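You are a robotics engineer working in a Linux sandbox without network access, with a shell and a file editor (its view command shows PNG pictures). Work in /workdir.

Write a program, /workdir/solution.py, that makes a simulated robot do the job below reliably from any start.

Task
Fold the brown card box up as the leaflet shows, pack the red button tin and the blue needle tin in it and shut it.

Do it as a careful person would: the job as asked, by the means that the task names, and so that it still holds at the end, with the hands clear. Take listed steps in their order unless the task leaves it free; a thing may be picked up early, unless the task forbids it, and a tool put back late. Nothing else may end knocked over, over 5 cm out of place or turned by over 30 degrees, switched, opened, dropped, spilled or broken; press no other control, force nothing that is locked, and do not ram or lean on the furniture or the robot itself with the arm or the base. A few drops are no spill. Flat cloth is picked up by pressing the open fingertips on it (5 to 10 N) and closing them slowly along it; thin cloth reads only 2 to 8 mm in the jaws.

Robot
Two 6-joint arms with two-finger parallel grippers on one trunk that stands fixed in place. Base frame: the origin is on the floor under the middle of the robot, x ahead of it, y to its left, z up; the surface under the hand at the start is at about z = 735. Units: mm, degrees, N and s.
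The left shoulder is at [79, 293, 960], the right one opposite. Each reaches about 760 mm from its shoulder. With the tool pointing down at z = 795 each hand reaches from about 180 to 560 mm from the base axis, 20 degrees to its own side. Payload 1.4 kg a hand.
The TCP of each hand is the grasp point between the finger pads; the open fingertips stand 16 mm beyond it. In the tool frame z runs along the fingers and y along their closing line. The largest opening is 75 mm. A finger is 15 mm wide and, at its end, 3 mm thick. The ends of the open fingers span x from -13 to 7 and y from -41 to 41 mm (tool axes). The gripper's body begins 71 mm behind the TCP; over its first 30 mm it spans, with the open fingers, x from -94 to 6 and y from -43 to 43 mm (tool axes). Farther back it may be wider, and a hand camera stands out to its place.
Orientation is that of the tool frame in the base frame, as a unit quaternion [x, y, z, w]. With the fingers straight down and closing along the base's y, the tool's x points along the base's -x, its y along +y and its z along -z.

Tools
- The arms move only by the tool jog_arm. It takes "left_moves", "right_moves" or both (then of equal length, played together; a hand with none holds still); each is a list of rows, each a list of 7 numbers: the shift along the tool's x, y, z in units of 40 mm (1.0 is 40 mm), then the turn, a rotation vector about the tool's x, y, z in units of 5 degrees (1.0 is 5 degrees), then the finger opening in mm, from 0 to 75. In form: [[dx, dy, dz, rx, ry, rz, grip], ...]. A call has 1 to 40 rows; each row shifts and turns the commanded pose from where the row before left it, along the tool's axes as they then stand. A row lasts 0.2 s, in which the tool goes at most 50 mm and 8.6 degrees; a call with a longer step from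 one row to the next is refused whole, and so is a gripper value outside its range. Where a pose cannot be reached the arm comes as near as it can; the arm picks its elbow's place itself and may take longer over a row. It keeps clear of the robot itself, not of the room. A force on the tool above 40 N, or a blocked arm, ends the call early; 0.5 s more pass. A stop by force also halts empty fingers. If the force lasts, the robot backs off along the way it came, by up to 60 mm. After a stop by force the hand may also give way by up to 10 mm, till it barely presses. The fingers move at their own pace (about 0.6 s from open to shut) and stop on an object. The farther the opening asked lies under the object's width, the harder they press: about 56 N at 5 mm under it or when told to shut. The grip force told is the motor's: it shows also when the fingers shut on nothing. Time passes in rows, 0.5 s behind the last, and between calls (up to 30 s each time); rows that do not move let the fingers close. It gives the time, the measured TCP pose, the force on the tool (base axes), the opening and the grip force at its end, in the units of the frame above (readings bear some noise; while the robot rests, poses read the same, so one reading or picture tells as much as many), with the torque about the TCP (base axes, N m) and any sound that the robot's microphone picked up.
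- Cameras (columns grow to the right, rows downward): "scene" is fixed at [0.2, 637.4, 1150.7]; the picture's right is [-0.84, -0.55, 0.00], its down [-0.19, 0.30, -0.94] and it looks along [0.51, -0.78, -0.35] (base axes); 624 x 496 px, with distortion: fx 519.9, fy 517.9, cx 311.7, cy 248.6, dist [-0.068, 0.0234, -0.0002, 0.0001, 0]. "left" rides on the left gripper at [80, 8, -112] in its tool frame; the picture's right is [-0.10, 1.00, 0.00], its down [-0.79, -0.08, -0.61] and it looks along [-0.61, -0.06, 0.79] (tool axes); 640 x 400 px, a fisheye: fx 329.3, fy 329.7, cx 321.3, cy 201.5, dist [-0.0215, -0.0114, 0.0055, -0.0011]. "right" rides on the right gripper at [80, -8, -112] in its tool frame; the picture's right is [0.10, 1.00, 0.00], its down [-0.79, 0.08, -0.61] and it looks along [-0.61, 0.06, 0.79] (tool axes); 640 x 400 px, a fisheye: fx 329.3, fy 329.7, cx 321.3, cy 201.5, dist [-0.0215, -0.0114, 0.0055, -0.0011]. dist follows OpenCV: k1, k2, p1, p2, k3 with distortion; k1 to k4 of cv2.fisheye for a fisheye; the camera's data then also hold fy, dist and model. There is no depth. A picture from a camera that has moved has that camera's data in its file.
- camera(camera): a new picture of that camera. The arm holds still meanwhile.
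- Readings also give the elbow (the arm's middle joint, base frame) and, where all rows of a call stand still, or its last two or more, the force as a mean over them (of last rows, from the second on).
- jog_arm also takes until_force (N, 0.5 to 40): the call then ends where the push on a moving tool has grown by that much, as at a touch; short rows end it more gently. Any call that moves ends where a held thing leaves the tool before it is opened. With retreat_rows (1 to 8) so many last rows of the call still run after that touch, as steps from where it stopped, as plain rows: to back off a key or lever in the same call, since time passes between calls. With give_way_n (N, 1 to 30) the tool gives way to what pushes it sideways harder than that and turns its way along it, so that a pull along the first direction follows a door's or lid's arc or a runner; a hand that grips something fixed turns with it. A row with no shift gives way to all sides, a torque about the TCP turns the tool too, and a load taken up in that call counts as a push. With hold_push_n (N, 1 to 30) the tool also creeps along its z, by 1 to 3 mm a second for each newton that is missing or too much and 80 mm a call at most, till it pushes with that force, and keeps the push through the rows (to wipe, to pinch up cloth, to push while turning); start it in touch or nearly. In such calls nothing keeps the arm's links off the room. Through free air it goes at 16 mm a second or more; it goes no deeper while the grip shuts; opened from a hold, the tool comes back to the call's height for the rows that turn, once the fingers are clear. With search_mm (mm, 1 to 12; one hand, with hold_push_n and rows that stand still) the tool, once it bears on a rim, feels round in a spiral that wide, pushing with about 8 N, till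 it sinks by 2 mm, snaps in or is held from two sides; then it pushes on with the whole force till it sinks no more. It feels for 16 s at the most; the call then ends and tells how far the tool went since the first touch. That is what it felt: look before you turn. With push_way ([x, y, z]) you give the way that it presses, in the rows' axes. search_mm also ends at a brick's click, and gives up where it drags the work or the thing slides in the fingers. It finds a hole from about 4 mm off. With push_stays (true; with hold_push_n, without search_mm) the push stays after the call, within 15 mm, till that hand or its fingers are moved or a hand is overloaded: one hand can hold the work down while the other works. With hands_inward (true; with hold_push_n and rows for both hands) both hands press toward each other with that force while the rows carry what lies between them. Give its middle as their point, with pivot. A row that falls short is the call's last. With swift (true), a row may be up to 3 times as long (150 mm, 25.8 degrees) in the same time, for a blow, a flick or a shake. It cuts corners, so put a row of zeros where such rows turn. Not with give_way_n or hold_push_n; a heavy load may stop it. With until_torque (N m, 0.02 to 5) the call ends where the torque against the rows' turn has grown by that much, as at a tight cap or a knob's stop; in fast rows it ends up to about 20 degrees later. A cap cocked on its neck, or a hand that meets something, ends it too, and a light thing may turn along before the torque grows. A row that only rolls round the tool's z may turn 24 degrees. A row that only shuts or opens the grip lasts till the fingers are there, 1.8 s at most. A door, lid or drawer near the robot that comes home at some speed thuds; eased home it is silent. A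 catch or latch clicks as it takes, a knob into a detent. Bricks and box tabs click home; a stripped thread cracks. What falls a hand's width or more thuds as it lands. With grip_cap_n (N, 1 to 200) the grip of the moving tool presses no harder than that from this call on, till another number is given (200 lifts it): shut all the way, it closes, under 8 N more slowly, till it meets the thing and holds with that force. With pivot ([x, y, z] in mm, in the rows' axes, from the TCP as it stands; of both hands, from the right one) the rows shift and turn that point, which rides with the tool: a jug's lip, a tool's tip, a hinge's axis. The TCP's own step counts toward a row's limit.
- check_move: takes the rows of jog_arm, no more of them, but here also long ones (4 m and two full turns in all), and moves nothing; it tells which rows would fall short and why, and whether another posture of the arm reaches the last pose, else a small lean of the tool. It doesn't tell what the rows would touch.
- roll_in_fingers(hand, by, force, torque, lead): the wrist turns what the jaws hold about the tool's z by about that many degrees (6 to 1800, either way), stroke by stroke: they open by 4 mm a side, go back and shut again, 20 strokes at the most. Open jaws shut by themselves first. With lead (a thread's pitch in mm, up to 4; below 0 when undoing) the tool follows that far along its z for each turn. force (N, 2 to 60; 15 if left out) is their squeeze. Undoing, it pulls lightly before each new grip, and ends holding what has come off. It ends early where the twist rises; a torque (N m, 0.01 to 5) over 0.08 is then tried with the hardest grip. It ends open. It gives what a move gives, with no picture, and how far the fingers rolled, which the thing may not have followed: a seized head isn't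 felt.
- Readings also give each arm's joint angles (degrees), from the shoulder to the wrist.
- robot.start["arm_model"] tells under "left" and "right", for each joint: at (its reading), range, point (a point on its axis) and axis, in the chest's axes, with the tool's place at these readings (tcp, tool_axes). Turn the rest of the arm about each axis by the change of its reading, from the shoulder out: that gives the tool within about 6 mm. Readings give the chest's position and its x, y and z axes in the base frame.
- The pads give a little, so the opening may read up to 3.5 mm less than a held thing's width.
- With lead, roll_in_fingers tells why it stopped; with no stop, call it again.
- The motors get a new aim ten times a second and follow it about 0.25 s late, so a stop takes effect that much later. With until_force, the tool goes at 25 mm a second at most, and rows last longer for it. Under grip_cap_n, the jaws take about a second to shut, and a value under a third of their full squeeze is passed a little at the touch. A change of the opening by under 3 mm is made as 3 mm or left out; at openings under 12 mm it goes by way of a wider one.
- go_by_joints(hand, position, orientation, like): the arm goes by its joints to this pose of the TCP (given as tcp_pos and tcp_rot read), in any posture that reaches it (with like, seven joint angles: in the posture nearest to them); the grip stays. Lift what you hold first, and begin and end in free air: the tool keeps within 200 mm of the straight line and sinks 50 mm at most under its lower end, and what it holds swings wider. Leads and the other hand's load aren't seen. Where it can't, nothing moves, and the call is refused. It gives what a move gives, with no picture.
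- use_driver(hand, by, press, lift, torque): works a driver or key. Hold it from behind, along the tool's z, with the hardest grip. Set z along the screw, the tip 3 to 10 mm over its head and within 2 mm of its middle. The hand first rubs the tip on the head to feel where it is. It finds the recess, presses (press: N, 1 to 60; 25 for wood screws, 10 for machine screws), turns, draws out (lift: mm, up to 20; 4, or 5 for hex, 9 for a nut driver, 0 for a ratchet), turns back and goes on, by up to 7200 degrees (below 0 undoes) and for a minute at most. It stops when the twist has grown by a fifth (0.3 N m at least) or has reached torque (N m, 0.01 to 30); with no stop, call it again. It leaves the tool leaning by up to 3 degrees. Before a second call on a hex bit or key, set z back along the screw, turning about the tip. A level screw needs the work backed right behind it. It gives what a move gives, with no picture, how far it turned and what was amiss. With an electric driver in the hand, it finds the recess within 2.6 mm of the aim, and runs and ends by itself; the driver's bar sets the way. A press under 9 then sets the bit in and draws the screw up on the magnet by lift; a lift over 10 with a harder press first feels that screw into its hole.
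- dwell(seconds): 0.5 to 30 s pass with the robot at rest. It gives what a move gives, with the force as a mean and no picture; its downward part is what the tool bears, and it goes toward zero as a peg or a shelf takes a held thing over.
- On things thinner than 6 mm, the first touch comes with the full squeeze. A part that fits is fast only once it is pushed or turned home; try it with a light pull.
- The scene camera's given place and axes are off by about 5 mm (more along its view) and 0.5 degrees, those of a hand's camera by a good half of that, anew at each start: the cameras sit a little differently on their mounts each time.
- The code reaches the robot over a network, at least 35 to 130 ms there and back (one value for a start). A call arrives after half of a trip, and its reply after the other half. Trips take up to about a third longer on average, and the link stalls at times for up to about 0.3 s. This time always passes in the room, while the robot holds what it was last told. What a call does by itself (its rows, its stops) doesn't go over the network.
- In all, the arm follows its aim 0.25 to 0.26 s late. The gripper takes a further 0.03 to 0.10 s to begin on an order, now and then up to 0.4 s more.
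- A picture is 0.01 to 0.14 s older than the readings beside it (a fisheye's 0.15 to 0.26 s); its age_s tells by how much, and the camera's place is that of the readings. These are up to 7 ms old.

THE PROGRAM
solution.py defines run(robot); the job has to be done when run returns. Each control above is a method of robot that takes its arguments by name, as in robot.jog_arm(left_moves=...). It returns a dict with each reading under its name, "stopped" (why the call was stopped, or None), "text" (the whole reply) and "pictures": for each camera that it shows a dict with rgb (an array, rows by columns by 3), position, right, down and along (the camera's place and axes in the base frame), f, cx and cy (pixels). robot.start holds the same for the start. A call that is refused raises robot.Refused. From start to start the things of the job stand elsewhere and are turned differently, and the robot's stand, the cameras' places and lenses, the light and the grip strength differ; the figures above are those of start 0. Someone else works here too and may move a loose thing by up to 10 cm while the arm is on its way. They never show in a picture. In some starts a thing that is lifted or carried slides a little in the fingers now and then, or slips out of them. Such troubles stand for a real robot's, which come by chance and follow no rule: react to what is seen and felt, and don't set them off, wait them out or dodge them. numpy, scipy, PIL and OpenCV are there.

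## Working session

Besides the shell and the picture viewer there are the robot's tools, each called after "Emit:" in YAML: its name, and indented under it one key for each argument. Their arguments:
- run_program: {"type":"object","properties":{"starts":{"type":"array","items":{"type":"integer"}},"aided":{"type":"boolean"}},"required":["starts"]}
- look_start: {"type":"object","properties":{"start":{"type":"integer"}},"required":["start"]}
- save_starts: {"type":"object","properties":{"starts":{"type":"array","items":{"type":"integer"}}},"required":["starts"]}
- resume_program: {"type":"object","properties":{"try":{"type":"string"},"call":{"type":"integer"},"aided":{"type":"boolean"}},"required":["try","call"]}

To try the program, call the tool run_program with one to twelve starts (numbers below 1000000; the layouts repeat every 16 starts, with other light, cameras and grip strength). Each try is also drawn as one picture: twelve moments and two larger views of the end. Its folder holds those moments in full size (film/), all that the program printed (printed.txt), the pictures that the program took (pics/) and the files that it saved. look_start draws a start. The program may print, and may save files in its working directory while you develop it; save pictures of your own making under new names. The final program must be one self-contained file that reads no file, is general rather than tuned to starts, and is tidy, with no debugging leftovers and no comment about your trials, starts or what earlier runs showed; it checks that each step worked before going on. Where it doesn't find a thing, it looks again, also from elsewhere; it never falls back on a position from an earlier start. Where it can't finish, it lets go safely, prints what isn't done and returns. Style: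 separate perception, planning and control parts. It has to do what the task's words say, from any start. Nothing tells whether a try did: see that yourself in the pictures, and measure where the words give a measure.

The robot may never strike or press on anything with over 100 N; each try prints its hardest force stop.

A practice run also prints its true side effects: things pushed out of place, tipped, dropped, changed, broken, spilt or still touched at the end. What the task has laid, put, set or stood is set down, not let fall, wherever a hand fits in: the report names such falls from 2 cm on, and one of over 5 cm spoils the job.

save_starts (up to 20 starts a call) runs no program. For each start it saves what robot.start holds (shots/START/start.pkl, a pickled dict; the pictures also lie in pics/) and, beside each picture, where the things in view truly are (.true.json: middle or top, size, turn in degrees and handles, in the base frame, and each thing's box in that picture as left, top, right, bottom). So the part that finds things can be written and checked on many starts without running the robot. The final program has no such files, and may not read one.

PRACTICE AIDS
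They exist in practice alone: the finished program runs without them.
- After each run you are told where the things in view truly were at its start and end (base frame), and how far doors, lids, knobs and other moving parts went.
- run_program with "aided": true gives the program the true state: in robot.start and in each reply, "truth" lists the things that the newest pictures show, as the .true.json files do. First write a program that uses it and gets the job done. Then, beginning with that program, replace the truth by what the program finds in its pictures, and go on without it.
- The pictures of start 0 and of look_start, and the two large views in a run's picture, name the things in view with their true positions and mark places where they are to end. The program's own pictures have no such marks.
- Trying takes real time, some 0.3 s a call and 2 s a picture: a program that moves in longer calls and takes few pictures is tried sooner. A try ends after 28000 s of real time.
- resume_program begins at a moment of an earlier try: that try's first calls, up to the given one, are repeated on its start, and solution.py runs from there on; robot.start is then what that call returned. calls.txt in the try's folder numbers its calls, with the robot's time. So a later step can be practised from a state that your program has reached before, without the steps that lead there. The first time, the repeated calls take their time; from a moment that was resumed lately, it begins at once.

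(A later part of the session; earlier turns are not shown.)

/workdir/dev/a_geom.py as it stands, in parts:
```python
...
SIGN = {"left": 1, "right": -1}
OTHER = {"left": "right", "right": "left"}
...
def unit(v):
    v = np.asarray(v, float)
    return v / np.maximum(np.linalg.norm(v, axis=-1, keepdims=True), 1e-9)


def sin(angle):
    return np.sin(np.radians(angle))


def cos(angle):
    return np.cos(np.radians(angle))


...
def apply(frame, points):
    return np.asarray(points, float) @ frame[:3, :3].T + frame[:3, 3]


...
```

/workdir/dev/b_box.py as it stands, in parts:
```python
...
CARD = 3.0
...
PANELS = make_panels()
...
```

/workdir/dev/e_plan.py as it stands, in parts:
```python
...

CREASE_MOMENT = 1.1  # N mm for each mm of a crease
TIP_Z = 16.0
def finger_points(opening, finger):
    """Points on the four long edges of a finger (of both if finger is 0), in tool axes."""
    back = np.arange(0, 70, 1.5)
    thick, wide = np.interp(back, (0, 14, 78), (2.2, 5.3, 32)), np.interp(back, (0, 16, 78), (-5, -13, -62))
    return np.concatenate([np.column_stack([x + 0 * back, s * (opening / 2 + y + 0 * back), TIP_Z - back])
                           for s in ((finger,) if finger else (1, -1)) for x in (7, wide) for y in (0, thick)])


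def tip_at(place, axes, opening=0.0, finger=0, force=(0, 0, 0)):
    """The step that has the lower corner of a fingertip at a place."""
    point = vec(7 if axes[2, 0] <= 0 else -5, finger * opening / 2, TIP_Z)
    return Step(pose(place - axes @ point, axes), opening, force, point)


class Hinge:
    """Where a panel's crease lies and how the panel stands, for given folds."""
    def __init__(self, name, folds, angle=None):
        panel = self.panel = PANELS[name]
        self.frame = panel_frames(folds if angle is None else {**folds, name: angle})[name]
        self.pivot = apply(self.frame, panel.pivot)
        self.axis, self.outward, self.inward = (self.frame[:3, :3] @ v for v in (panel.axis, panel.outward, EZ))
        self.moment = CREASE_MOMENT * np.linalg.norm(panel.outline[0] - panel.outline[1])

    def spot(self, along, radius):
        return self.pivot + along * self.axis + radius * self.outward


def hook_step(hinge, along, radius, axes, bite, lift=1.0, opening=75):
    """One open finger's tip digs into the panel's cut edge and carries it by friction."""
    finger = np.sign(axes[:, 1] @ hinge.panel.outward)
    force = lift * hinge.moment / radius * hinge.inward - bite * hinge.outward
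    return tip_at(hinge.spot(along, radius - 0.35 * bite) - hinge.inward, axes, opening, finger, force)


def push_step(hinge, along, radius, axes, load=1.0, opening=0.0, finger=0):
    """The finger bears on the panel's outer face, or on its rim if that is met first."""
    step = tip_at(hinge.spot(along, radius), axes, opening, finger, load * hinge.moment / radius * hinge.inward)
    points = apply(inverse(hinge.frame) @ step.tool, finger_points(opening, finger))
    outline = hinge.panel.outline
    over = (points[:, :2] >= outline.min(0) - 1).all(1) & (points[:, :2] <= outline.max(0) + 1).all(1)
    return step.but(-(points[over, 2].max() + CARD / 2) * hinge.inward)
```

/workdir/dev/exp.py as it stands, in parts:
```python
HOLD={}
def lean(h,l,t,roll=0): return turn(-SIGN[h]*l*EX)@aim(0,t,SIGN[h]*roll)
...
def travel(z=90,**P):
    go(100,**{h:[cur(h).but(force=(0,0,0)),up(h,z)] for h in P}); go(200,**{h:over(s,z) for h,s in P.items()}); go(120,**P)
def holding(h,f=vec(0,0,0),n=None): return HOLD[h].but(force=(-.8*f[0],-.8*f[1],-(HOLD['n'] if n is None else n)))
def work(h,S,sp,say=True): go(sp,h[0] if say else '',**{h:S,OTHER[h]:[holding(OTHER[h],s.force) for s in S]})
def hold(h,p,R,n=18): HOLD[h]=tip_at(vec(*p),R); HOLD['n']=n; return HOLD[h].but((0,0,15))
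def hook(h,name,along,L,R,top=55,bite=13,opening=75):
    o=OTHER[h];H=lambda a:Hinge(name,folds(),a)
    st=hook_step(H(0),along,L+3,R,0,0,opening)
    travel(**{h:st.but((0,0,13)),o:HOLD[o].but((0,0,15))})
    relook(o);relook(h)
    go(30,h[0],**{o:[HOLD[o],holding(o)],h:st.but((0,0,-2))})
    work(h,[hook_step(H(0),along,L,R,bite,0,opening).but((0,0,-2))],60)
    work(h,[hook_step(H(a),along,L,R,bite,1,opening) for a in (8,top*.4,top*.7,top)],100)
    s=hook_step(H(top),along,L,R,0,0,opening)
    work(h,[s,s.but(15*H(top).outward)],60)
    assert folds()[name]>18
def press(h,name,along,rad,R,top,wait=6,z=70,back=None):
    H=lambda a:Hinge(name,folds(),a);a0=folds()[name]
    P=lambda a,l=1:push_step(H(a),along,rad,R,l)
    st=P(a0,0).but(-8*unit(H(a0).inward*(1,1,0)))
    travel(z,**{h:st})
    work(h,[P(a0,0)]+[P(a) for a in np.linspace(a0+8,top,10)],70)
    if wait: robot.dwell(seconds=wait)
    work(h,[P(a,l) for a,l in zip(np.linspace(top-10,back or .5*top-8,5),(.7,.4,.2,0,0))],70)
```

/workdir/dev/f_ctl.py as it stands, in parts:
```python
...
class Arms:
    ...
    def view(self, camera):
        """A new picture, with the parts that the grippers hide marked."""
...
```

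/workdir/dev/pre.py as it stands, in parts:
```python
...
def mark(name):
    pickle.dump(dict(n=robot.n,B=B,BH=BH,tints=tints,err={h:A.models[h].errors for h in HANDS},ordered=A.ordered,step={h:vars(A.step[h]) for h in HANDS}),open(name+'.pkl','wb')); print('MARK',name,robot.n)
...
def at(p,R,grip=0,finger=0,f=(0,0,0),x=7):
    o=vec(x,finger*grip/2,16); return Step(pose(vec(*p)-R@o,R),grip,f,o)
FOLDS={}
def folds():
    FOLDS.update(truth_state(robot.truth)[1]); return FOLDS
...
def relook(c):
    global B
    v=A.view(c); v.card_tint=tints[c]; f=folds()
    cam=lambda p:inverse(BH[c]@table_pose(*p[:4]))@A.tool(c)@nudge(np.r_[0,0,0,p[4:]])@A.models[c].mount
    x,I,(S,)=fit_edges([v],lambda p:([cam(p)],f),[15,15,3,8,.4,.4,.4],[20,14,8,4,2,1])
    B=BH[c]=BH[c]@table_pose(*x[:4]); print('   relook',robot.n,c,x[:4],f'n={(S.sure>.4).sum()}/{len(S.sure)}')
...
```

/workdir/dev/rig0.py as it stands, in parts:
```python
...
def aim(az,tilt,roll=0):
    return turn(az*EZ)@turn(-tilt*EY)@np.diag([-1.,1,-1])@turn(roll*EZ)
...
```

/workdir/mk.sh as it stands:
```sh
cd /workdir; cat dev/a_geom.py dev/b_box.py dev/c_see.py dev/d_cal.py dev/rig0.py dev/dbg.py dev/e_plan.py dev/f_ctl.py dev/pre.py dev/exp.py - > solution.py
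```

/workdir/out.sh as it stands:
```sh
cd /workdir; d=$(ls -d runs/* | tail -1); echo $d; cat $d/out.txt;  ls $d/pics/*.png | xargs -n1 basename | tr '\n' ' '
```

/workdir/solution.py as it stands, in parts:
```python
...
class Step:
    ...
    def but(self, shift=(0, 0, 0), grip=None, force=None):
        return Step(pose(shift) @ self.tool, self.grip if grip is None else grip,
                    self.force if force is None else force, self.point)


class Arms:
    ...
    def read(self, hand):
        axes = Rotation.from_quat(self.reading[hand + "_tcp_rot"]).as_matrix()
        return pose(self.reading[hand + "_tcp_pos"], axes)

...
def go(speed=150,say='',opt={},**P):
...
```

```bash
cd /workdir; sh out.sh
```

```text
runs/020_start1
   relook 25 left [ 0.3 -2.4 -2.2 -0.3] n=97/98
   relook 26 right [-1.3  0.9 -1.9  0.1] n=78/82
27 l [-6. 31.5 -3. ] e[-6. 6.5 -3. ] F[ 1 0 24] r [ 0.3 -102.4 0.6] e[ 0.3 -2.4 0.6] F[3 3 7] <425 -14 736 y-8 t0> 
28 r [ 0.3 -103.3 0.1] e[ 0.3 -3.3 0.1] F[2 2 7] <425 -14 736 y-8 t0> 
29 r [ 0.1 -104.7 0. ] e[ 0.1 -4.7 0. ] F[2 5 8] <425 -14 736 y-8 t0> 
30 r [ -0.6 -105.9 -0. ] e[-0.6 -5.9 -0. ] F[2 5 7] <425 -14 736 y-8 t0> 
31 r [ -0.6 -107.3 0.1] e[-0.6 -7.3 0.1] F[0 6 7] <425 -14 736 y-8 t0> 
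32 r [ -0.8 -111.5 -0.3] e[ -0.8 -11.5 -0.3] F[2 8 8] <425 -14 736 y-8 t0> 
   relook 36 right [ 1.4 -0.2 -0.3 -0.4] n=118/123
37 r [ -0. -129.5 -0.8] e[-0. -1. 2.2] F[0 1 7] <425 -14 736 y-8 t0> 
38 r [ -0.5 -117.3 0.6] e[-0.5 2.2 3.6] F[ -5 -23 10] <425 -14 736 y-8 t0> 
    seen in panel [   0.6 -124.6   -0.5] -0.0
40 r [ 0.1 -117.4 2.7] e[ 0.1 2.1 -0.1] F[ 0 -18 -2] <425 -14 736 y-8 t0> 
    seen in panel [   0.6 -124.6   -0.5] 0.7
42 r [ 0.1 -117.1 6.1] e[ 0.1 2. -0.4] F[ 6 -12 -3] <425 -14 736 y-8 t0> rs=4
    seen in panel [   0.6 -124.5   -0.5] 4.4
44 r [ 0.3 -116.5 11.8] e[ 0.3 0.8 -2. ] F[ 0 -17 -4] <425 -14 736 y-8 t0> rs=12
    seen in panel [   0.4 -124.3   -1. ] 11.6
46 r [ -0.5 -114.4 20.3] e[-0.5 -2. -3.6] F[ 1 -15 -2] <425 -14 736 y-8 t0> rs=22
    seen in panel [   0.6 -124.4    0.3] 22.6
48 r [ -0.4 -111.1 27.5] e[-0.4 -6.1 -4.8] F[ 2 -14 1] <425 -14 736 y-8 t0> rs=33
    seen in panel [   0.6 -124.3   -0.1] 32.7
50 r [ -0.3 -109.8 55.1] e[-0.3 -1. -1.8] F[ 0 0 -2] <425 -14 736 y-8 t0> rs=12
   relook 54 right [0.1 0.1 0.5 0.3] n=91/95
   relook 55 left [-1.   3.  -0.3  0.2] n=85/90
56 r [ -4.7 -31.9 -3.4] e[-4.7 -6.9 -3.4] F[ 0 0 21] l [-0.9 99.3 1.8] e[-0.9 -0.7 1.8] F[-4 1 10] <425 -15 736 y-8 t0> rs=12
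57 l [ -1.3 100.2 1.4] e[-1.3 0.2 1.4] F[-2 -2 12] <425 -15 736 y-8 t0> rs=12
58 l [ -1.4 100.7 1.4] e[-1.4 0.7 1.4] F[-1 -2 10] <425 -15 736 y-8 t0> rs=12
59 l [ -1.7 101.6 1.4] e[-1.7 1.6 1.4] F[-3 -5 10] <425 -15 736 y-8 t0> rs=12
60 l [ -2.3 102.5 1.4] e[-2.3 2.5 1.4] F[ 0 -6 10] <425 -15 736 y-8 t0> rs=12
61 l [ -2.4 103.7 1.2] e[-2.4 3.7 1.2] F[-2 -6 11] <425 -15 736 y-8 t0> rs=12
   relook 65 left [-1.5 -2.2  1.  -0.2] n=73/77
66 l [ -1. 130.5 -0.5] e[-1. 2. 2.5] F[-5 1 5] <425 -15 736 y-8 t0> rs=12
67 l [ -2.2 119.5 -0.3] e[-2.2 -1.8 2.7] F[-5 14 6] <425 -15 736 y-8 t0> rs=12
    seen in panel [ -1.3 124.9  -0.3] -0.0
69 l [ -1.6 119.2 0.9] e[-1.6 -2. -2. ] F[ 6 10 -1] <425 -15 736 y-8 t0> rs=12
    seen in panel [ -1.3 124.8   0.2] -0.0
71 l [ -1.4 119.2 2.7] e[-1.4 -1.6 -4.1] F[ 0 11 -3] <425 -15 736 y-8 t0> ls=2 rs=12
    seen in panel [ -1.3 124.8   0.4] 1.7
73 l [ -1.2 118.5 11. ] e[-1.2 -0.5 -3.4] F[ 8 10 -2] <425 -15 736 y-8 t0> ls=11 rs=12
    seen in panel [ -1.3 124.9   1.7] 11.0
75 l [ -1.4 115.9 19.8] e[-1.4 2.1 -5.1] F[-7 12 -1] <425 -15 736 y-8 t0> ls=23 rs=12
    seen in panel [ -1.3 124.6  -1. ] 22.9
77 l [ -1.3 111.2 28.9] e[-1.3 5.1 -4.7] F[-3 12 1] <425 -15 736 y-8 t0> ls=35 rs=12
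    seen in panel [ -1.2 125.9   1.4] 35.4
79 l [ -1.3 108.4 53.9] e[-1.3 -0.4 -3. ] F[-3 2 -1] <425 -15 736 y-8 t0> ls=12 rs=12
026_right.png 032_left.png 033_right.png 045_right.png 049_right.png 051_right.png 053_right.png 055_right.png 057_right.png 059_right.png 065_right.png 066_left.png 079_left.png 082_left.png 084_left.png 086_left.png 089_left.png 091_left.png 093_left.png 
```

```bash
cd /workdir
python - <<'E'
s=open('dev/e_plan.py').read()
s=s.replace("    force = lift * hinge.moment / radius * hinge.inward - bite * hinge.outward\n","    force = lift * hinge.inward - bite * hinge.outward\n").replace("bite, lift=1.0, opening","bite, lift, opening").replace("0.35 * bite","0.45 * bite").replace("CREASE_MOMENT = 1.1","CREASE_MOMENT = 1.25")
open('dev/e_plan.py','w').write(s)
s=open('dev/exp.py').read()
a=s.index("    go(30,h[0],**{o:[HOLD[o]");b=s.index("    s=hook_step(H(top)")
s=s[:a]+'''    go(30,h[0],**{o:[HOLD[o],holding(o)],h:[st.but((0,0,-1)),hook_step(H(0),along,L+3,R,0,-5,opening).but((0,0,-1))]})
    work(h,[hook_step(H(0),along,L,R,bite,-5,opening).but((0,0,-1))],60)
    T=H(0).moment/L
    work(h,[hook_step(H(a),along,L,R,bite,T*min(1,a/8),opening) for a in (0,4,8,14,*np.linspace(20,top,6))],100)
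'''+s[b:]
s=s.replace("bite=13","bite=14").replace("n=18","n=20")
open('dev/exp.py','w').write(s)
E
sed -n '/^RESUME=.007/,$p' runs/019_start1/solution.py | sh mk.sh
```

```text
(no output)
```

Emit:
resume_program:
  try: "007_start1"
  call: 20
  aided: true

```text
start 1: the program ran to its end; ended at 70 s after 25 calls; force stops 0; side effects: kit box is still touched; picture: runs/021_start1/film.png
truly, at the start (base frame, mm): brown card box middle [425.0, -14.0, 736.0], turned -98.0 degrees; red button tin middle [391.0, 259.0, 744.0], turned -91.0 degrees; brown card box inside top [427.0, -14.0, 738.0], turned -98.0 degrees; blue needle tin middle [417.0, -256.0, 744.0], turned -70.0 degrees; small orange t-shirt middle [601.0, 568.0, 766.0], its own corners (two of the hem, then the upper outer ends) [[569.0, 557.0, 744.0], [595.0, 550.0, 736.0], [659.0, 482.0, 736.0], [574.0, 668.0, 737.0]], the middle of its top edge [645.0, 585.0, 737.0], 21% lying open; brown card box left front ear middle [337.0, 100.0, 736.0], turned to -0.0 degrees (shut 90.0, open 0.0); brown card box right front ear middle [310.0, -101.0, 736.0], turned to -0.0 degrees (shut 90.0, open 0.0); small folded t-shirt middle [408.0, 827.0, 766.0], turned -89.0 degrees
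truly, at the end (base frame, mm): brown card box middle [425.0, -17.0, 736.0], turned -97.0 degrees; red button tin middle [391.0, 259.0, 744.0], turned -91.0 degrees; brown card box inside top [427.0, -17.0, 738.0], turned -97.0 degrees; blue needle tin middle [417.0, -256.0, 744.0], turned -70.0 degrees; brown card box right side middle [415.0, -96.0, 761.0], turned to 82.2 degrees (shut 90.0, open 0.0); brown card box left side middle [438.0, 83.0, 740.0], turned to 7.2 degrees (shut 90.0, open 0.0); brown card box back wall middle [526.0, -30.0, 737.0], turned to 0.0 degrees (shut 90.0, open 0.0); brown card box front wall middle [325.0, -4.0, 737.0], turned to 0.1 degrees (shut 90.0, open 0.0); brown card box right back ear middle [515.0, -109.0, 761.0], turned to -0.4 degrees (shut 90.0, open 0.0); brown card box right front ear middle [313.0, -83.0, 761.0], turned to -0.4 degrees (shut 90.0, open 0.0); brown card box left front ear middle [337.0, 97.0, 740.0], turned to 0.0 degrees (shut 90.0, open 0.0); brown card box left back ear middle [538.0, 70.0, 740.0], turned to 0.0 degrees (shut 90.0, open 0.0); brown card box wall top middle [297.0, 0.0, 737.0], turned to -0.0 degrees (shut 90.0, open 0.0); brown card box inner wall middle [270.0, 4.0, 737.0], turned to -0.0 degrees (shut 90.0, open 0.0); brown card box lid middle [621.0, -42.0, 737.0], turned to -0.0 degrees (shut 90.0, open 0.0); brown card box right lid wing middle [612.0, -133.0, 737.0], turned to 0.0 degrees (shut 90.0, open 0.0)
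truly, parts that move: brown card box left front ear turns from 90 (shut) to 0 (open) degrees: -0 at the start, -0 to -0 on the way, 0 at the end; brown card box right front ear turns from 90 (shut) to 0 (open) degrees: -0 at the start, -13 to -0 on the way, -0.4 at the end; brown card box right side turns from 90 (shut) to 0 (open) degrees: -0 at the start, -0 to 140.8 on the way, 82.2 at the end; brown card box front wall turns from 90 (shut) to 0 (open) degrees: -0 at the start, -0 to 0.1 on the way, 0.1 at the end; brown card box wall top turns from 90 (shut) to 0 (open) degrees: -0 at the start, -0 to -0 on the way, -0 at the end; brown card box right back ear turns from 90 (shut) to 0 (open) degrees: 0 at the start, -13 to 0 on the way, -0.4 at the end; brown card box inner wall turns from 90 (shut) to 0 (open) degrees: 0 at the start, 0 to 0 on the way, -0 at the end; brown card box back wall turns from 90 (shut) to 0 (open) degrees: -0 at the start, -0 to -0 on the way, 0 at the end
```

```bash
cd /workdir; sh out.sh
```

```text
runs/021_start1
   relook 25 left [ 0.7 -1.6 -1.4 -0.3] n=93/95
   relook 26 right [-1.3  1.2 -1.3 -0.2] n=139/142
27 r [ -0.2 -130.4 -1.6] e[-0.2 -1.9 0.4] F[2 0 4] <425 -14 736 y-8 t0> 
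28 r [ -1.5 -119.3 -0.4] e[-1.5 -0.1 1.6] F[ -4 -18 9] <425 -14 736 y-8 t0> 
29 r [ -1.2 -105.3 34.6] e[-1.2 -9.9 -3.6] F[ 0 -11 2] <425 -14 736 y-8 t0> rs=46
30 r [ -0.3 -105. 56.7] e[-0.3 -0.5 -0.9] F[ 1 2 -2] <425 -14 736 y-8 t0> rs=19
34 r [ -2.8 -46.3 25.5] e[-2.8 -2.9 1.2] F[-3 -7 10] <425 -14 736 y-8 t0> rbe=-8 rfe=-8 rs=140
36 r [ -1.2 -99.3 34.5] e[-1.2 -0.9 -0.6] F[ 3 1 -2] <425 -14 736 y-8 t0> rs=82
   relook 40 right [ 0.5 -0.6  0.2  0. ] n=74/90
   relook 41 left [-0.5  1.1 -0.3  0.3] n=110/136
42 l [ -1.3 128.8 -1.6] e[-1.3 0.3 0.4] F[-2 1 8] <425 -14 736 y-8 t0> rs=82
43 l [ -2.7 117.6 -0.4] e[-2.7 -1.6 1.6] F[-5 16 8] <425 -15 736 y-8 t0> rs=82
44 l [-7.8 71.8 36.1] e[ -7.8 -23.7 -2.1] F[-3 1 -2] <425 -17 736 y-7 t0> ls=7 rs=82
45 l [ -0.9 104.1 56.1] e[-0.9 -0.3 -1.5] F[ 3 -2 -1] <425 -17 736 y-7 t0> ls=7 rs=82
Traceback (most recent call last):
  File "solution.py", line 894, in main
    hook(h,h+' side',0,49,lean(h,15,20),65)
    ~~~~^^^^^^^^^^^^^^^^^^^^^^^^^^^^^^^^^^^
  File "solution.py", line 880, in hook
    assert folds()[name]>18
           ^^^^^^^^^^^^^^^^
AssertionError

026_right.png 032_left.png 033_right.png 052_right.png 053_left.png 
```

```bash
cd /workdir
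python - <<'E'
s=open('dev/e_plan.py').read()
s=s[:s.index('def push_step')]+'''def push_step(hinge, along, radius, depth, axes, load=1.0, bite=0.0, opening=0.0, finger=0):
    """The finger bears on the panel from outside, with its tip so deep beyond the rim."""
    corner = tip_at(np.zeros(3), axes, opening, finger)
    points = apply(corner.tool, finger_points(opening, finger))
    points = points[np.abs(points @ hinge.axis + along) < hinge.width / 2 + 1]
    swing = np.arange(0, 140, 2.0)[:, None]
    tips = -depth * (cos(swing) * hinge.outward + sin(swing) * hinge.inward)
    placed = points + tips[:, None]
    sunk = ((placed @ hinge.outward < 0) & (placed @ hinge.inward > 0)).any(1)
    place = hinge.spot(along, radius) - CARD / 2 * hinge.inward + tips[np.argmin(sunk)]
    lever = radius if swing[np.argmin(sunk)] > 25 else radius - depth
    return tip_at(place, axes, opening, finger, load * hinge.moment / lever * hinge.inward - bite * hinge.outward)


'''
s=s.replace("        self.moment = CREASE_MOMENT * np.linalg.norm(panel.outline[0] - panel.outline[1])\n","        self.width = np.linalg.norm(panel.outline[0] - panel.outline[1])\n        self.moment = CREASE_MOMENT * self.width\n")
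open('dev/e_plan.py','w').write(s)
s=open('dev/exp.py').read()
s=s.replace("(0,4,8,14,*np.linspace(20,top,6))","(0,3,6,9,12,16,20,25,30,35,40)").replace("top=55,bite=14","top=40,bite=12").replace("[name]>18","[name]>4")
s=s[:s.index('def press')]+'''def press(h,name,along,L,D,R,top,wait=6,z=70,back=None,flat=True):
    H=lambda a:Hinge(name,folds(),a);a0=folds()[name]
    def P(a,l=1):
        d=np.interp(a,(45,70),(min(D,L*sin(a0)-1) if flat and a0<40 else D,D))
        return push_step(H(a),along,L,d,R,l,l*flat*np.interp(a,(20,60),(6,0)))
    st=P(a0,0).but(-8*unit(H(a0).inward*(1,1,0)))
    travel(z,**{h:st})
    work(h,[P(a0,0)]+[P(a) for a in np.linspace(a0,top,14)],70)
    if wait: robot.dwell(seconds=wait)
    work(h,[P(a,l) for a,l in zip(np.linspace(top-10,back or .5*top-8,5),(.7,.4,.2,0,0))],70)
    assert folds()[name]>50
'''
open('dev/exp.py','w').write(s)
E
sh mk.sh <<'E'
RESUME='007_start1/cal'
def main():
    go(left=at((0,100,150),aim(0,15)),right=at((0,-140,150),aim(0,15)))
    for h in ('right','left'):
        o=OTHER[h];hold(o,(0,20*SIGN[o],0),lean(o,22,15))
        hook(h,h+' side',0,49,lean(h,10,15))
        press(h,h+' side',0,49,9,lean(h,32,20),146,z=50)
    mark('sides')
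    for h in ('left','right'):
        o=OTHER[h]
        if h=='right':
            travel(left=hold(o,(0,25,0),lean(o,22,15),14),right=at((0,-110,90),lean(h,15,15)));relook(o);relook(h);go(30,left=[HOLD[o],holding(o)])
        for e in ('front','back'):
            n=f'{h} {e} ear';al=4*np.sign(Hinge(n,folds()).axis[2])
            press(h,n,al,56,20,lean(h,12,10 if e=='front' else 25),140)
    mark('ears');A.view('scene')
E
```

```text
(no output)
```

Emit:
resume_program:
  try: "007_start1"
  call: 20
  aided: true

```text
start 1: the program ran to its end; ended at 103 s after 37 calls; force stops 0; side effects: kit box is still touched; kit box left side is still touched; picture: runs/022_start1/film.png
truly, at the start (base frame, mm): brown card box middle [425.0, -14.0, 736.0], turned -98.0 degrees; red button tin middle [391.0, 259.0, 744.0], turned -91.0 degrees; brown card box inside top [427.0, -14.0, 738.0], turned -98.0 degrees; blue needle tin middle [417.0, -256.0, 744.0], turned -70.0 degrees; small orange t-shirt middle [601.0, 568.0, 766.0], its own corners (two of the hem, then the upper outer ends) [[569.0, 557.0, 744.0], [595.0, 550.0, 736.0], [659.0, 482.0, 736.0], [574.0, 668.0, 737.0]], the middle of its top edge [645.0, 585.0, 737.0], 21% lying open; brown card box left front ear middle [337.0, 100.0, 736.0], turned to -0.0 degrees (shut 90.0, open 0.0); brown card box right front ear middle [310.0, -101.0, 736.0], turned to -0.0 degrees (shut 90.0, open 0.0); small folded t-shirt middle [408.0, 827.0, 766.0], turned -89.0 degrees
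truly, at the end (base frame, mm): brown card box middle [425.0, -17.0, 736.0], turned -97.0 degrees; red button tin middle [391.0, 259.0, 744.0], turned -91.0 degrees; brown card box inside top [427.0, -18.0, 738.0], turned -97.0 degrees; blue needle tin middle [417.0, -256.0, 744.0], turned -70.0 degrees; brown card box left front ear middle [355.0, 55.0, 772.0], turned to -78.9 degrees (shut 90.0, open 0.0); brown card box right side middle [415.0, -97.0, 761.0], turned to 82.0 degrees (shut 90.0, open 0.0); brown card box left side middle [432.0, 35.0, 744.0], turned to 161.4 degrees (shut 90.0, open 0.0); brown card box front wall middle [325.0, -4.0, 736.0], turned to -0.0 degrees (shut 90.0, open 0.0); brown card box wall top middle [297.0, -1.0, 737.0], turned to 0.0 degrees (shut 90.0, open 0.0); brown card box back wall middle [526.0, -31.0, 737.0], turned to 0.0 degrees (shut 90.0, open 0.0); brown card box inner wall middle [270.0, 3.0, 737.0], turned to 1.4 degrees (shut 90.0, open 0.0); brown card box right back ear middle [515.0, -110.0, 761.0], turned to -0.5 degrees (shut 90.0, open 0.0); brown card box right front ear middle [314.0, -84.0, 761.0], turned to -0.5 degrees (shut 90.0, open 0.0); brown card box left back ear middle [511.0, 34.0, 770.0], turned to -78.9 degrees (shut 90.0, open 0.0); brown card box lid middle [621.0, -43.0, 737.0], turned to -0.0 degrees (shut 90.0, open 0.0); brown card box right lid wing middle [612.0, -133.0, 737.0], turned to 0.0 degrees (shut 90.0, open 0.0)
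truly, parts that move: brown card box left front ear turns from 90 (shut) to 0 (open) degrees: -0 at the start, -78.9 to 0.3 on the way, -78.9 at the end; brown card box right front ear turns from 90 (shut) to 0 (open) degrees: -0 at the start, -12.2 to -0 on the way, -0.5 at the end; brown card box right side turns from 90 (shut) to 0 (open) degrees: -0 at the start, -0 to 140.4 on the way, 82 at the end; brown card box front wall turns from 90 (shut) to 0 (open) degrees: -0 at the start, -0 to -0 on the way, -0 at the end; brown card box wall top turns from 90 (shut) to 0 (open) degrees: -0 at the start, -0 to -0 on the way, 0 at the end; brown card box right back ear turns from 90 (shut) to 0 (open) degrees: 0 at the start, -12.2 to 0 on the way, -0.5 at the end; brown card box inner wall turns from 90 (shut) to 0 (open) degrees: 0 at the start, 0 to 1.4 on the way, 1.4 at the end; brown card box back wall turns from 90 (shut) to 0 (open) degrees: -0 at the start, -0 to -0 on the way, 0 at the end
```

```bash
cd /workdir; sh out.sh
```

```text
runs/022_start1
   relook 25 left [ 0.4 -1.8 -1.4 -0.3] n=86/87
   relook 26 right [-1.2  1.4 -1.4 -0. ] n=90/93
27 r [ -1.1 -130.9 -1.6] e[-1.1 -2.4 0.4] F[-1 -1 3] <425 -14 736 y-8 t0> 
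28 r [ -1.5 -119.8 -1.3] e[-1.5 0.3 0.7] F[ -3 -15 6] <425 -14 736 y-8 t0> 
29 r [ -0.5 -113.8 23.8] e[-0.5 -3.3 -3.5] F[ 2 -12 -2] <425 -14 736 y-8 t0> rs=29
30 r [ 0.3 -126.1 39.6] e[ 0.3 0.1 -0.8] F[3 2 0] <425 -14 736 y-8 t0> rs=9
34 r [ -1.7 -46.1 26.2] e[-1.7 -1.7 2.3] F[-4 -8 10] <425 -14 736 y-8 t0> rbe=-7 rfe=-7 rs=139
36 r [ -1.1 -99.6 34.2] e[-1.1 -1.5 -1. ] F[ 1 2 -1] <425 -14 736 y-8 t0> rs=82
   relook 40 right [ 0.7 -0.7 -0.2 -0.2] n=74/100
   relook 41 left [-0.6  1.6 -0.   0.1] n=95/111
42 l [ -1.3 128.2 -1.3] e[-1.3 -0.3 0.7] F[ 2 -2 8] <425 -14 736 y-8 t0> rs=82
43 l [ -2.5 118.5 -0.8] e[-2.5 -1.6 1.2] F[-5 13 6] <425 -14 736 y-8 t0> rs=82
44 l [ -1.6 113.7 22.2] e[-1.6 3.1 -5. ] F[ 1 11 -1] <425 -14 736 y-8 t0> ls=26 rs=82
45 l [ 0.8 125.5 38.5] e[ 0.8 -0.7 -1.9] F[ 4 -1 -1] <425 -14 736 y-8 t0> ls=8 rs=82
49 l [-0.5 44.6 26.6] e[-0.5 0.3 2.7] F[-5 5 8] <425 -15 736 y-8 t0> lbe=-5 lfe=-5 ls=138 rs=82
51 l [ 1.5 98. 36.2] e[ 1.5 -0.2 0.9] F[1 0 0] <426 -15 736 y-8 t0> ls=81 rs=82
MARK sides 51
55 l [-60.1 48.9 33.3] e[-9.4 9.4 -1.6] F[-5 3 2] <425 -17 736 y-7 t0> ls=130 rs=82
57 l [-65.8 35.1 9.7] e[40.3 5.3 11. ] F[ 5 10 23] <425 -17 736 y-7 t0> lbe=-79 lfe=-79 ls=161 rs=82
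Traceback (most recent call last):
  File "solution.py", line 912, in main
    press(h,n,al,56,20,lean(h,12,10 if e=='front' else 25),140)
    ~~~~~^^^^^^^^^^^^^^^^^^^^^^^^^^^^^^^^^^^^^^^^^^^^^^^^^^^^^^
  File "solution.py", line 897, in press
    assert folds()[name]>50
           ^^^^^^^^^^^^^^^^
AssertionError

026_right.png 032_left.png 033_right.png 052_right.png 053_left.png 
```

```bash
cd /workdir
python - <<'E'
s=open('dev/exp.py').read()
s=s.replace("along,L,d,R,l,","along,L,d,R(a) if callable(R) else R,l,")
s+='''def ear(h,e,top=130):
    n=f'{h} {e} ear';al=-16*np.sign(Hinge(n,folds()).axis[2])
    press(h,n,al,59 if e=='front' else 54,14,lambda a:lean(h,np.interp(a,(30,100),(34,3)),12 if e=='front' else 25),top,flat=False,z=60)
'''
open('dev/exp.py','w').write(s)
E
sh mk.sh <<'E'
RESUME='022_start1/sides'
def main():
    FOLDS.update({n:0 for n in PANELS})
    hold('right',(0,-20,0),lean('right',22,15))
    for h in ('left','right'):
        o=OTHER[h]
        if h=='right':
            travel(left=hold(o,(0,25,0),lean(o,22,15),14),right=at((0,-110,90),lean(h,15,15)));relook(o);relook(h);go(30,left=[HOLD[o],holding(o)])
        for e in ('front','back'): ear(h,e)
    travel(left=at((0,110,120),lean('left',15,15)),right=at((0,-110,120),lean('right',15,15)))
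    mark('ears');A.view('scene')
E
```

```text
(no output)
```

Emit:
resume_program:
  try: "022_start1"
  call: 51
  aided: true

```text
start 1: the program ran to its end; ended at 101 s after 6 calls; force stops 0; side effects: kit box is still touched; kit box left front ear is still touched; picture: runs/023_start1/film.png
truly, at the start (base frame, mm): brown card box middle [425.0, -14.0, 736.0], turned -98.0 degrees; red button tin middle [391.0, 259.0, 744.0], turned -91.0 degrees; brown card box inside top [427.0, -14.0, 738.0], turned -98.0 degrees; blue needle tin middle [417.0, -256.0, 744.0], turned -70.0 degrees; small orange t-shirt middle [601.0, 568.0, 766.0], its own corners (two of the hem, then the upper outer ends) [[569.0, 557.0, 744.0], [595.0, 550.0, 736.0], [659.0, 482.0, 736.0], [574.0, 668.0, 737.0]], the middle of its top edge [645.0, 585.0, 737.0], 21% lying open; brown card box left front ear middle [337.0, 100.0, 736.0], turned to -0.0 degrees (shut 90.0, open 0.0); brown card box right front ear middle [310.0, -101.0, 736.0], turned to -0.0 degrees (shut 90.0, open 0.0); small folded t-shirt middle [408.0, 827.0, 766.0], turned -89.0 degrees
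truly, at the end (base frame, mm): brown card box middle [431.0, -25.0, 737.0], turned -95.0 degrees; red button tin middle [391.0, 259.0, 744.0], turned -91.0 degrees; brown card box inside top [433.0, -25.0, 739.0], turned -95.0 degrees; blue needle tin middle [417.0, -256.0, 744.0], turned -70.0 degrees; brown card box left front ear middle [341.0, 40.0, 761.0], turned to 38.0 degrees (shut 90.0, open 0.0); brown card box right side middle [424.0, -104.0, 762.0], turned to 82.0 degrees (shut 90.0, open 0.0); brown card box front wall middle [330.0, -15.0, 737.0], turned to -2.1 degrees (shut 90.0, open 0.0); brown card box wall top middle [303.0, -13.0, 736.0], turned to 1.7 degrees (shut 90.0, open 0.0); brown card box inner wall middle [275.0, -10.0, 737.0], turned to 0.0 degrees (shut 90.0, open 0.0); brown card box left side middle [438.0, 49.0, 762.0], turned to 95.5 degrees (shut 90.0, open 0.0); brown card box back wall middle [532.0, -34.0, 736.0], turned to 0.5 degrees (shut 90.0, open 0.0); brown card box right front ear middle [322.0, -95.0, 762.0], turned to -0.5 degrees (shut 90.0, open 0.0); brown card box right back ear middle [524.0, -114.0, 760.0], turned to -0.5 degrees (shut 90.0, open 0.0); brown card box left back ear middle [539.0, 40.0, 761.0], turned to -0.6 degrees (shut 90.0, open 0.0); brown card box lid middle [628.0, -43.0, 737.0], turned to -0.0 degrees (shut 90.0, open 0.0); brown card box right lid wing middle [622.0, -134.0, 737.0], turned to 0.0 degrees (shut 90.0, open 0.0)
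truly, parts that move: brown card box left front ear turns from 90 (shut) to 0 (open) degrees: -0 at the start, -9 to 38 on the way, 38 at the end; brown card box right front ear turns from 90 (shut) to 0 (open) degrees: -0 at the start, -12.2 to -0 on the way, -0.5 at the end; brown card box right side turns from 90 (shut) to 0 (open) degrees: -0 at the start, -0 to 140.4 on the way, 82 at the end; brown card box front wall turns from 90 (shut) to 0 (open) degrees: -0 at the start, -2.1 to -0 on the way, -2.1 at the end; brown card box wall top turns from 90 (shut) to 0 (open) degrees: -0 at the start, -0 to 1.7 on the way, 1.7 at the end; brown card box right back ear turns from 90 (shut) to 0 (open) degrees: 0 at the start, -12.2 to 0 on the way, -0.5 at the end; brown card box inner wall turns from 90 (shut) to 0 (open) degrees: 0 at the start, 0 to 0 on the way, 0 at the end; brown card box back wall turns from 90 (shut) to 0 (open) degrees: -0 at the start, -0 to 0.5 on the way, 0.5 at the end
```

```bash
cd /workdir; sh out.sh
```

```text
runs/023_start1
   !! 55 ['left hand out of reach, approached as far as the arm can: row 14 (row 14: the arm would meet the other arm; short by 5.0 mm and 1.0 degrees)']
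55 l [-112.8 58.7 17.7] e[-62.7 29.3 1.4] F[-12 13 5] <431 -25 737 y-5 t1> front=-2 lfe=38 ls=96 rs=82 top=2
   !! 57 ['left hand out of reach, approached as far as the arm can: row 1 (row 1: the arm would meet the other arm; short by 11.0 mm and 0.0 degrees)']
57 l [-112.6 58.6 17.8] e[-13.7 19.7 12.4] F[-10 13 4] <431 -25 737 y-5 t0> front=-2 lfe=38 ls=96 rs=82 top=2
Traceback (most recent call last):
  File "solution.py", line 900, in ear
    press(h,n,al,59 if e=='front' else 54,14,lambda a:lean(h,np.interp(a,(30,100),(34,3)),12 if e=='front' else 25),top,flat=False,z=60)
    ~~~~~^^^^^^^^^^^^^^^^^^^^^^^^^^^^^^^^^^^^^^^^^^^^^^^^^^^^^^^^^^^^^^^^^^^^^^^^^^^^^^^^^^^^^^^^^^^^^^^^^^^^^^^^^^^^^^^^^^^^^^^^^^^^^^^
  File "solution.py", line 897, in press
    assert folds()[name]>50
           ^^^^^^^^^^^^^^^^
AssertionError
ls: cannot access 'runs/023_start1/pics/*.png': No such file or directory
basename: missing operand
Try 'basename --help' for more information.
```

```bash
cd /workdir; ls; ls dev; wc -l dev/*.py
```

```text
dev
mk.sh
out.sh
pics
runs
shots
solution.py
start0
tools_geo.py
v
a_geom.py
all.py
b_box.py
base0.py
c_see.py
cal.pkl
clear.py
d_cal.py
dbg.py
e_plan.py
exp.py
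f_ctl.py
mont.py
ov.py
pre.py
rect.npy
rect0.py
rig0.py
t1.py
t10.py
t2.py
t3.py
t4.py
t5.py
t6.py
t7.py
t8.py
t9.py
t_kin.py
  155 dev/a_geom.py
    1 dev/all.py
  103 dev/b_box.py
   32 dev/base0.py
  236 dev/c_see.py
   28 dev/clear.py
   75 dev/d_cal.py
   29 dev/dbg.py
   58 dev/e_plan.py
   37 dev/exp.py
  137 dev/f_ctl.py
   13 dev/mont.py
   10 dev/ov.py
   56 dev/pre.py
   34 dev/rect0.py
   14 dev/rig0.py
   21 dev/t1.py
   19 dev/t10.py
   18 dev/t2.py
   22 dev/t3.py
   24 dev/t4.py
   12 dev/t5.py
   19 dev/t6.py
   14 dev/t7.py
   11 dev/t8.py
   16 dev/t9.py
   10 dev/t_kin.py
 1204 total
```

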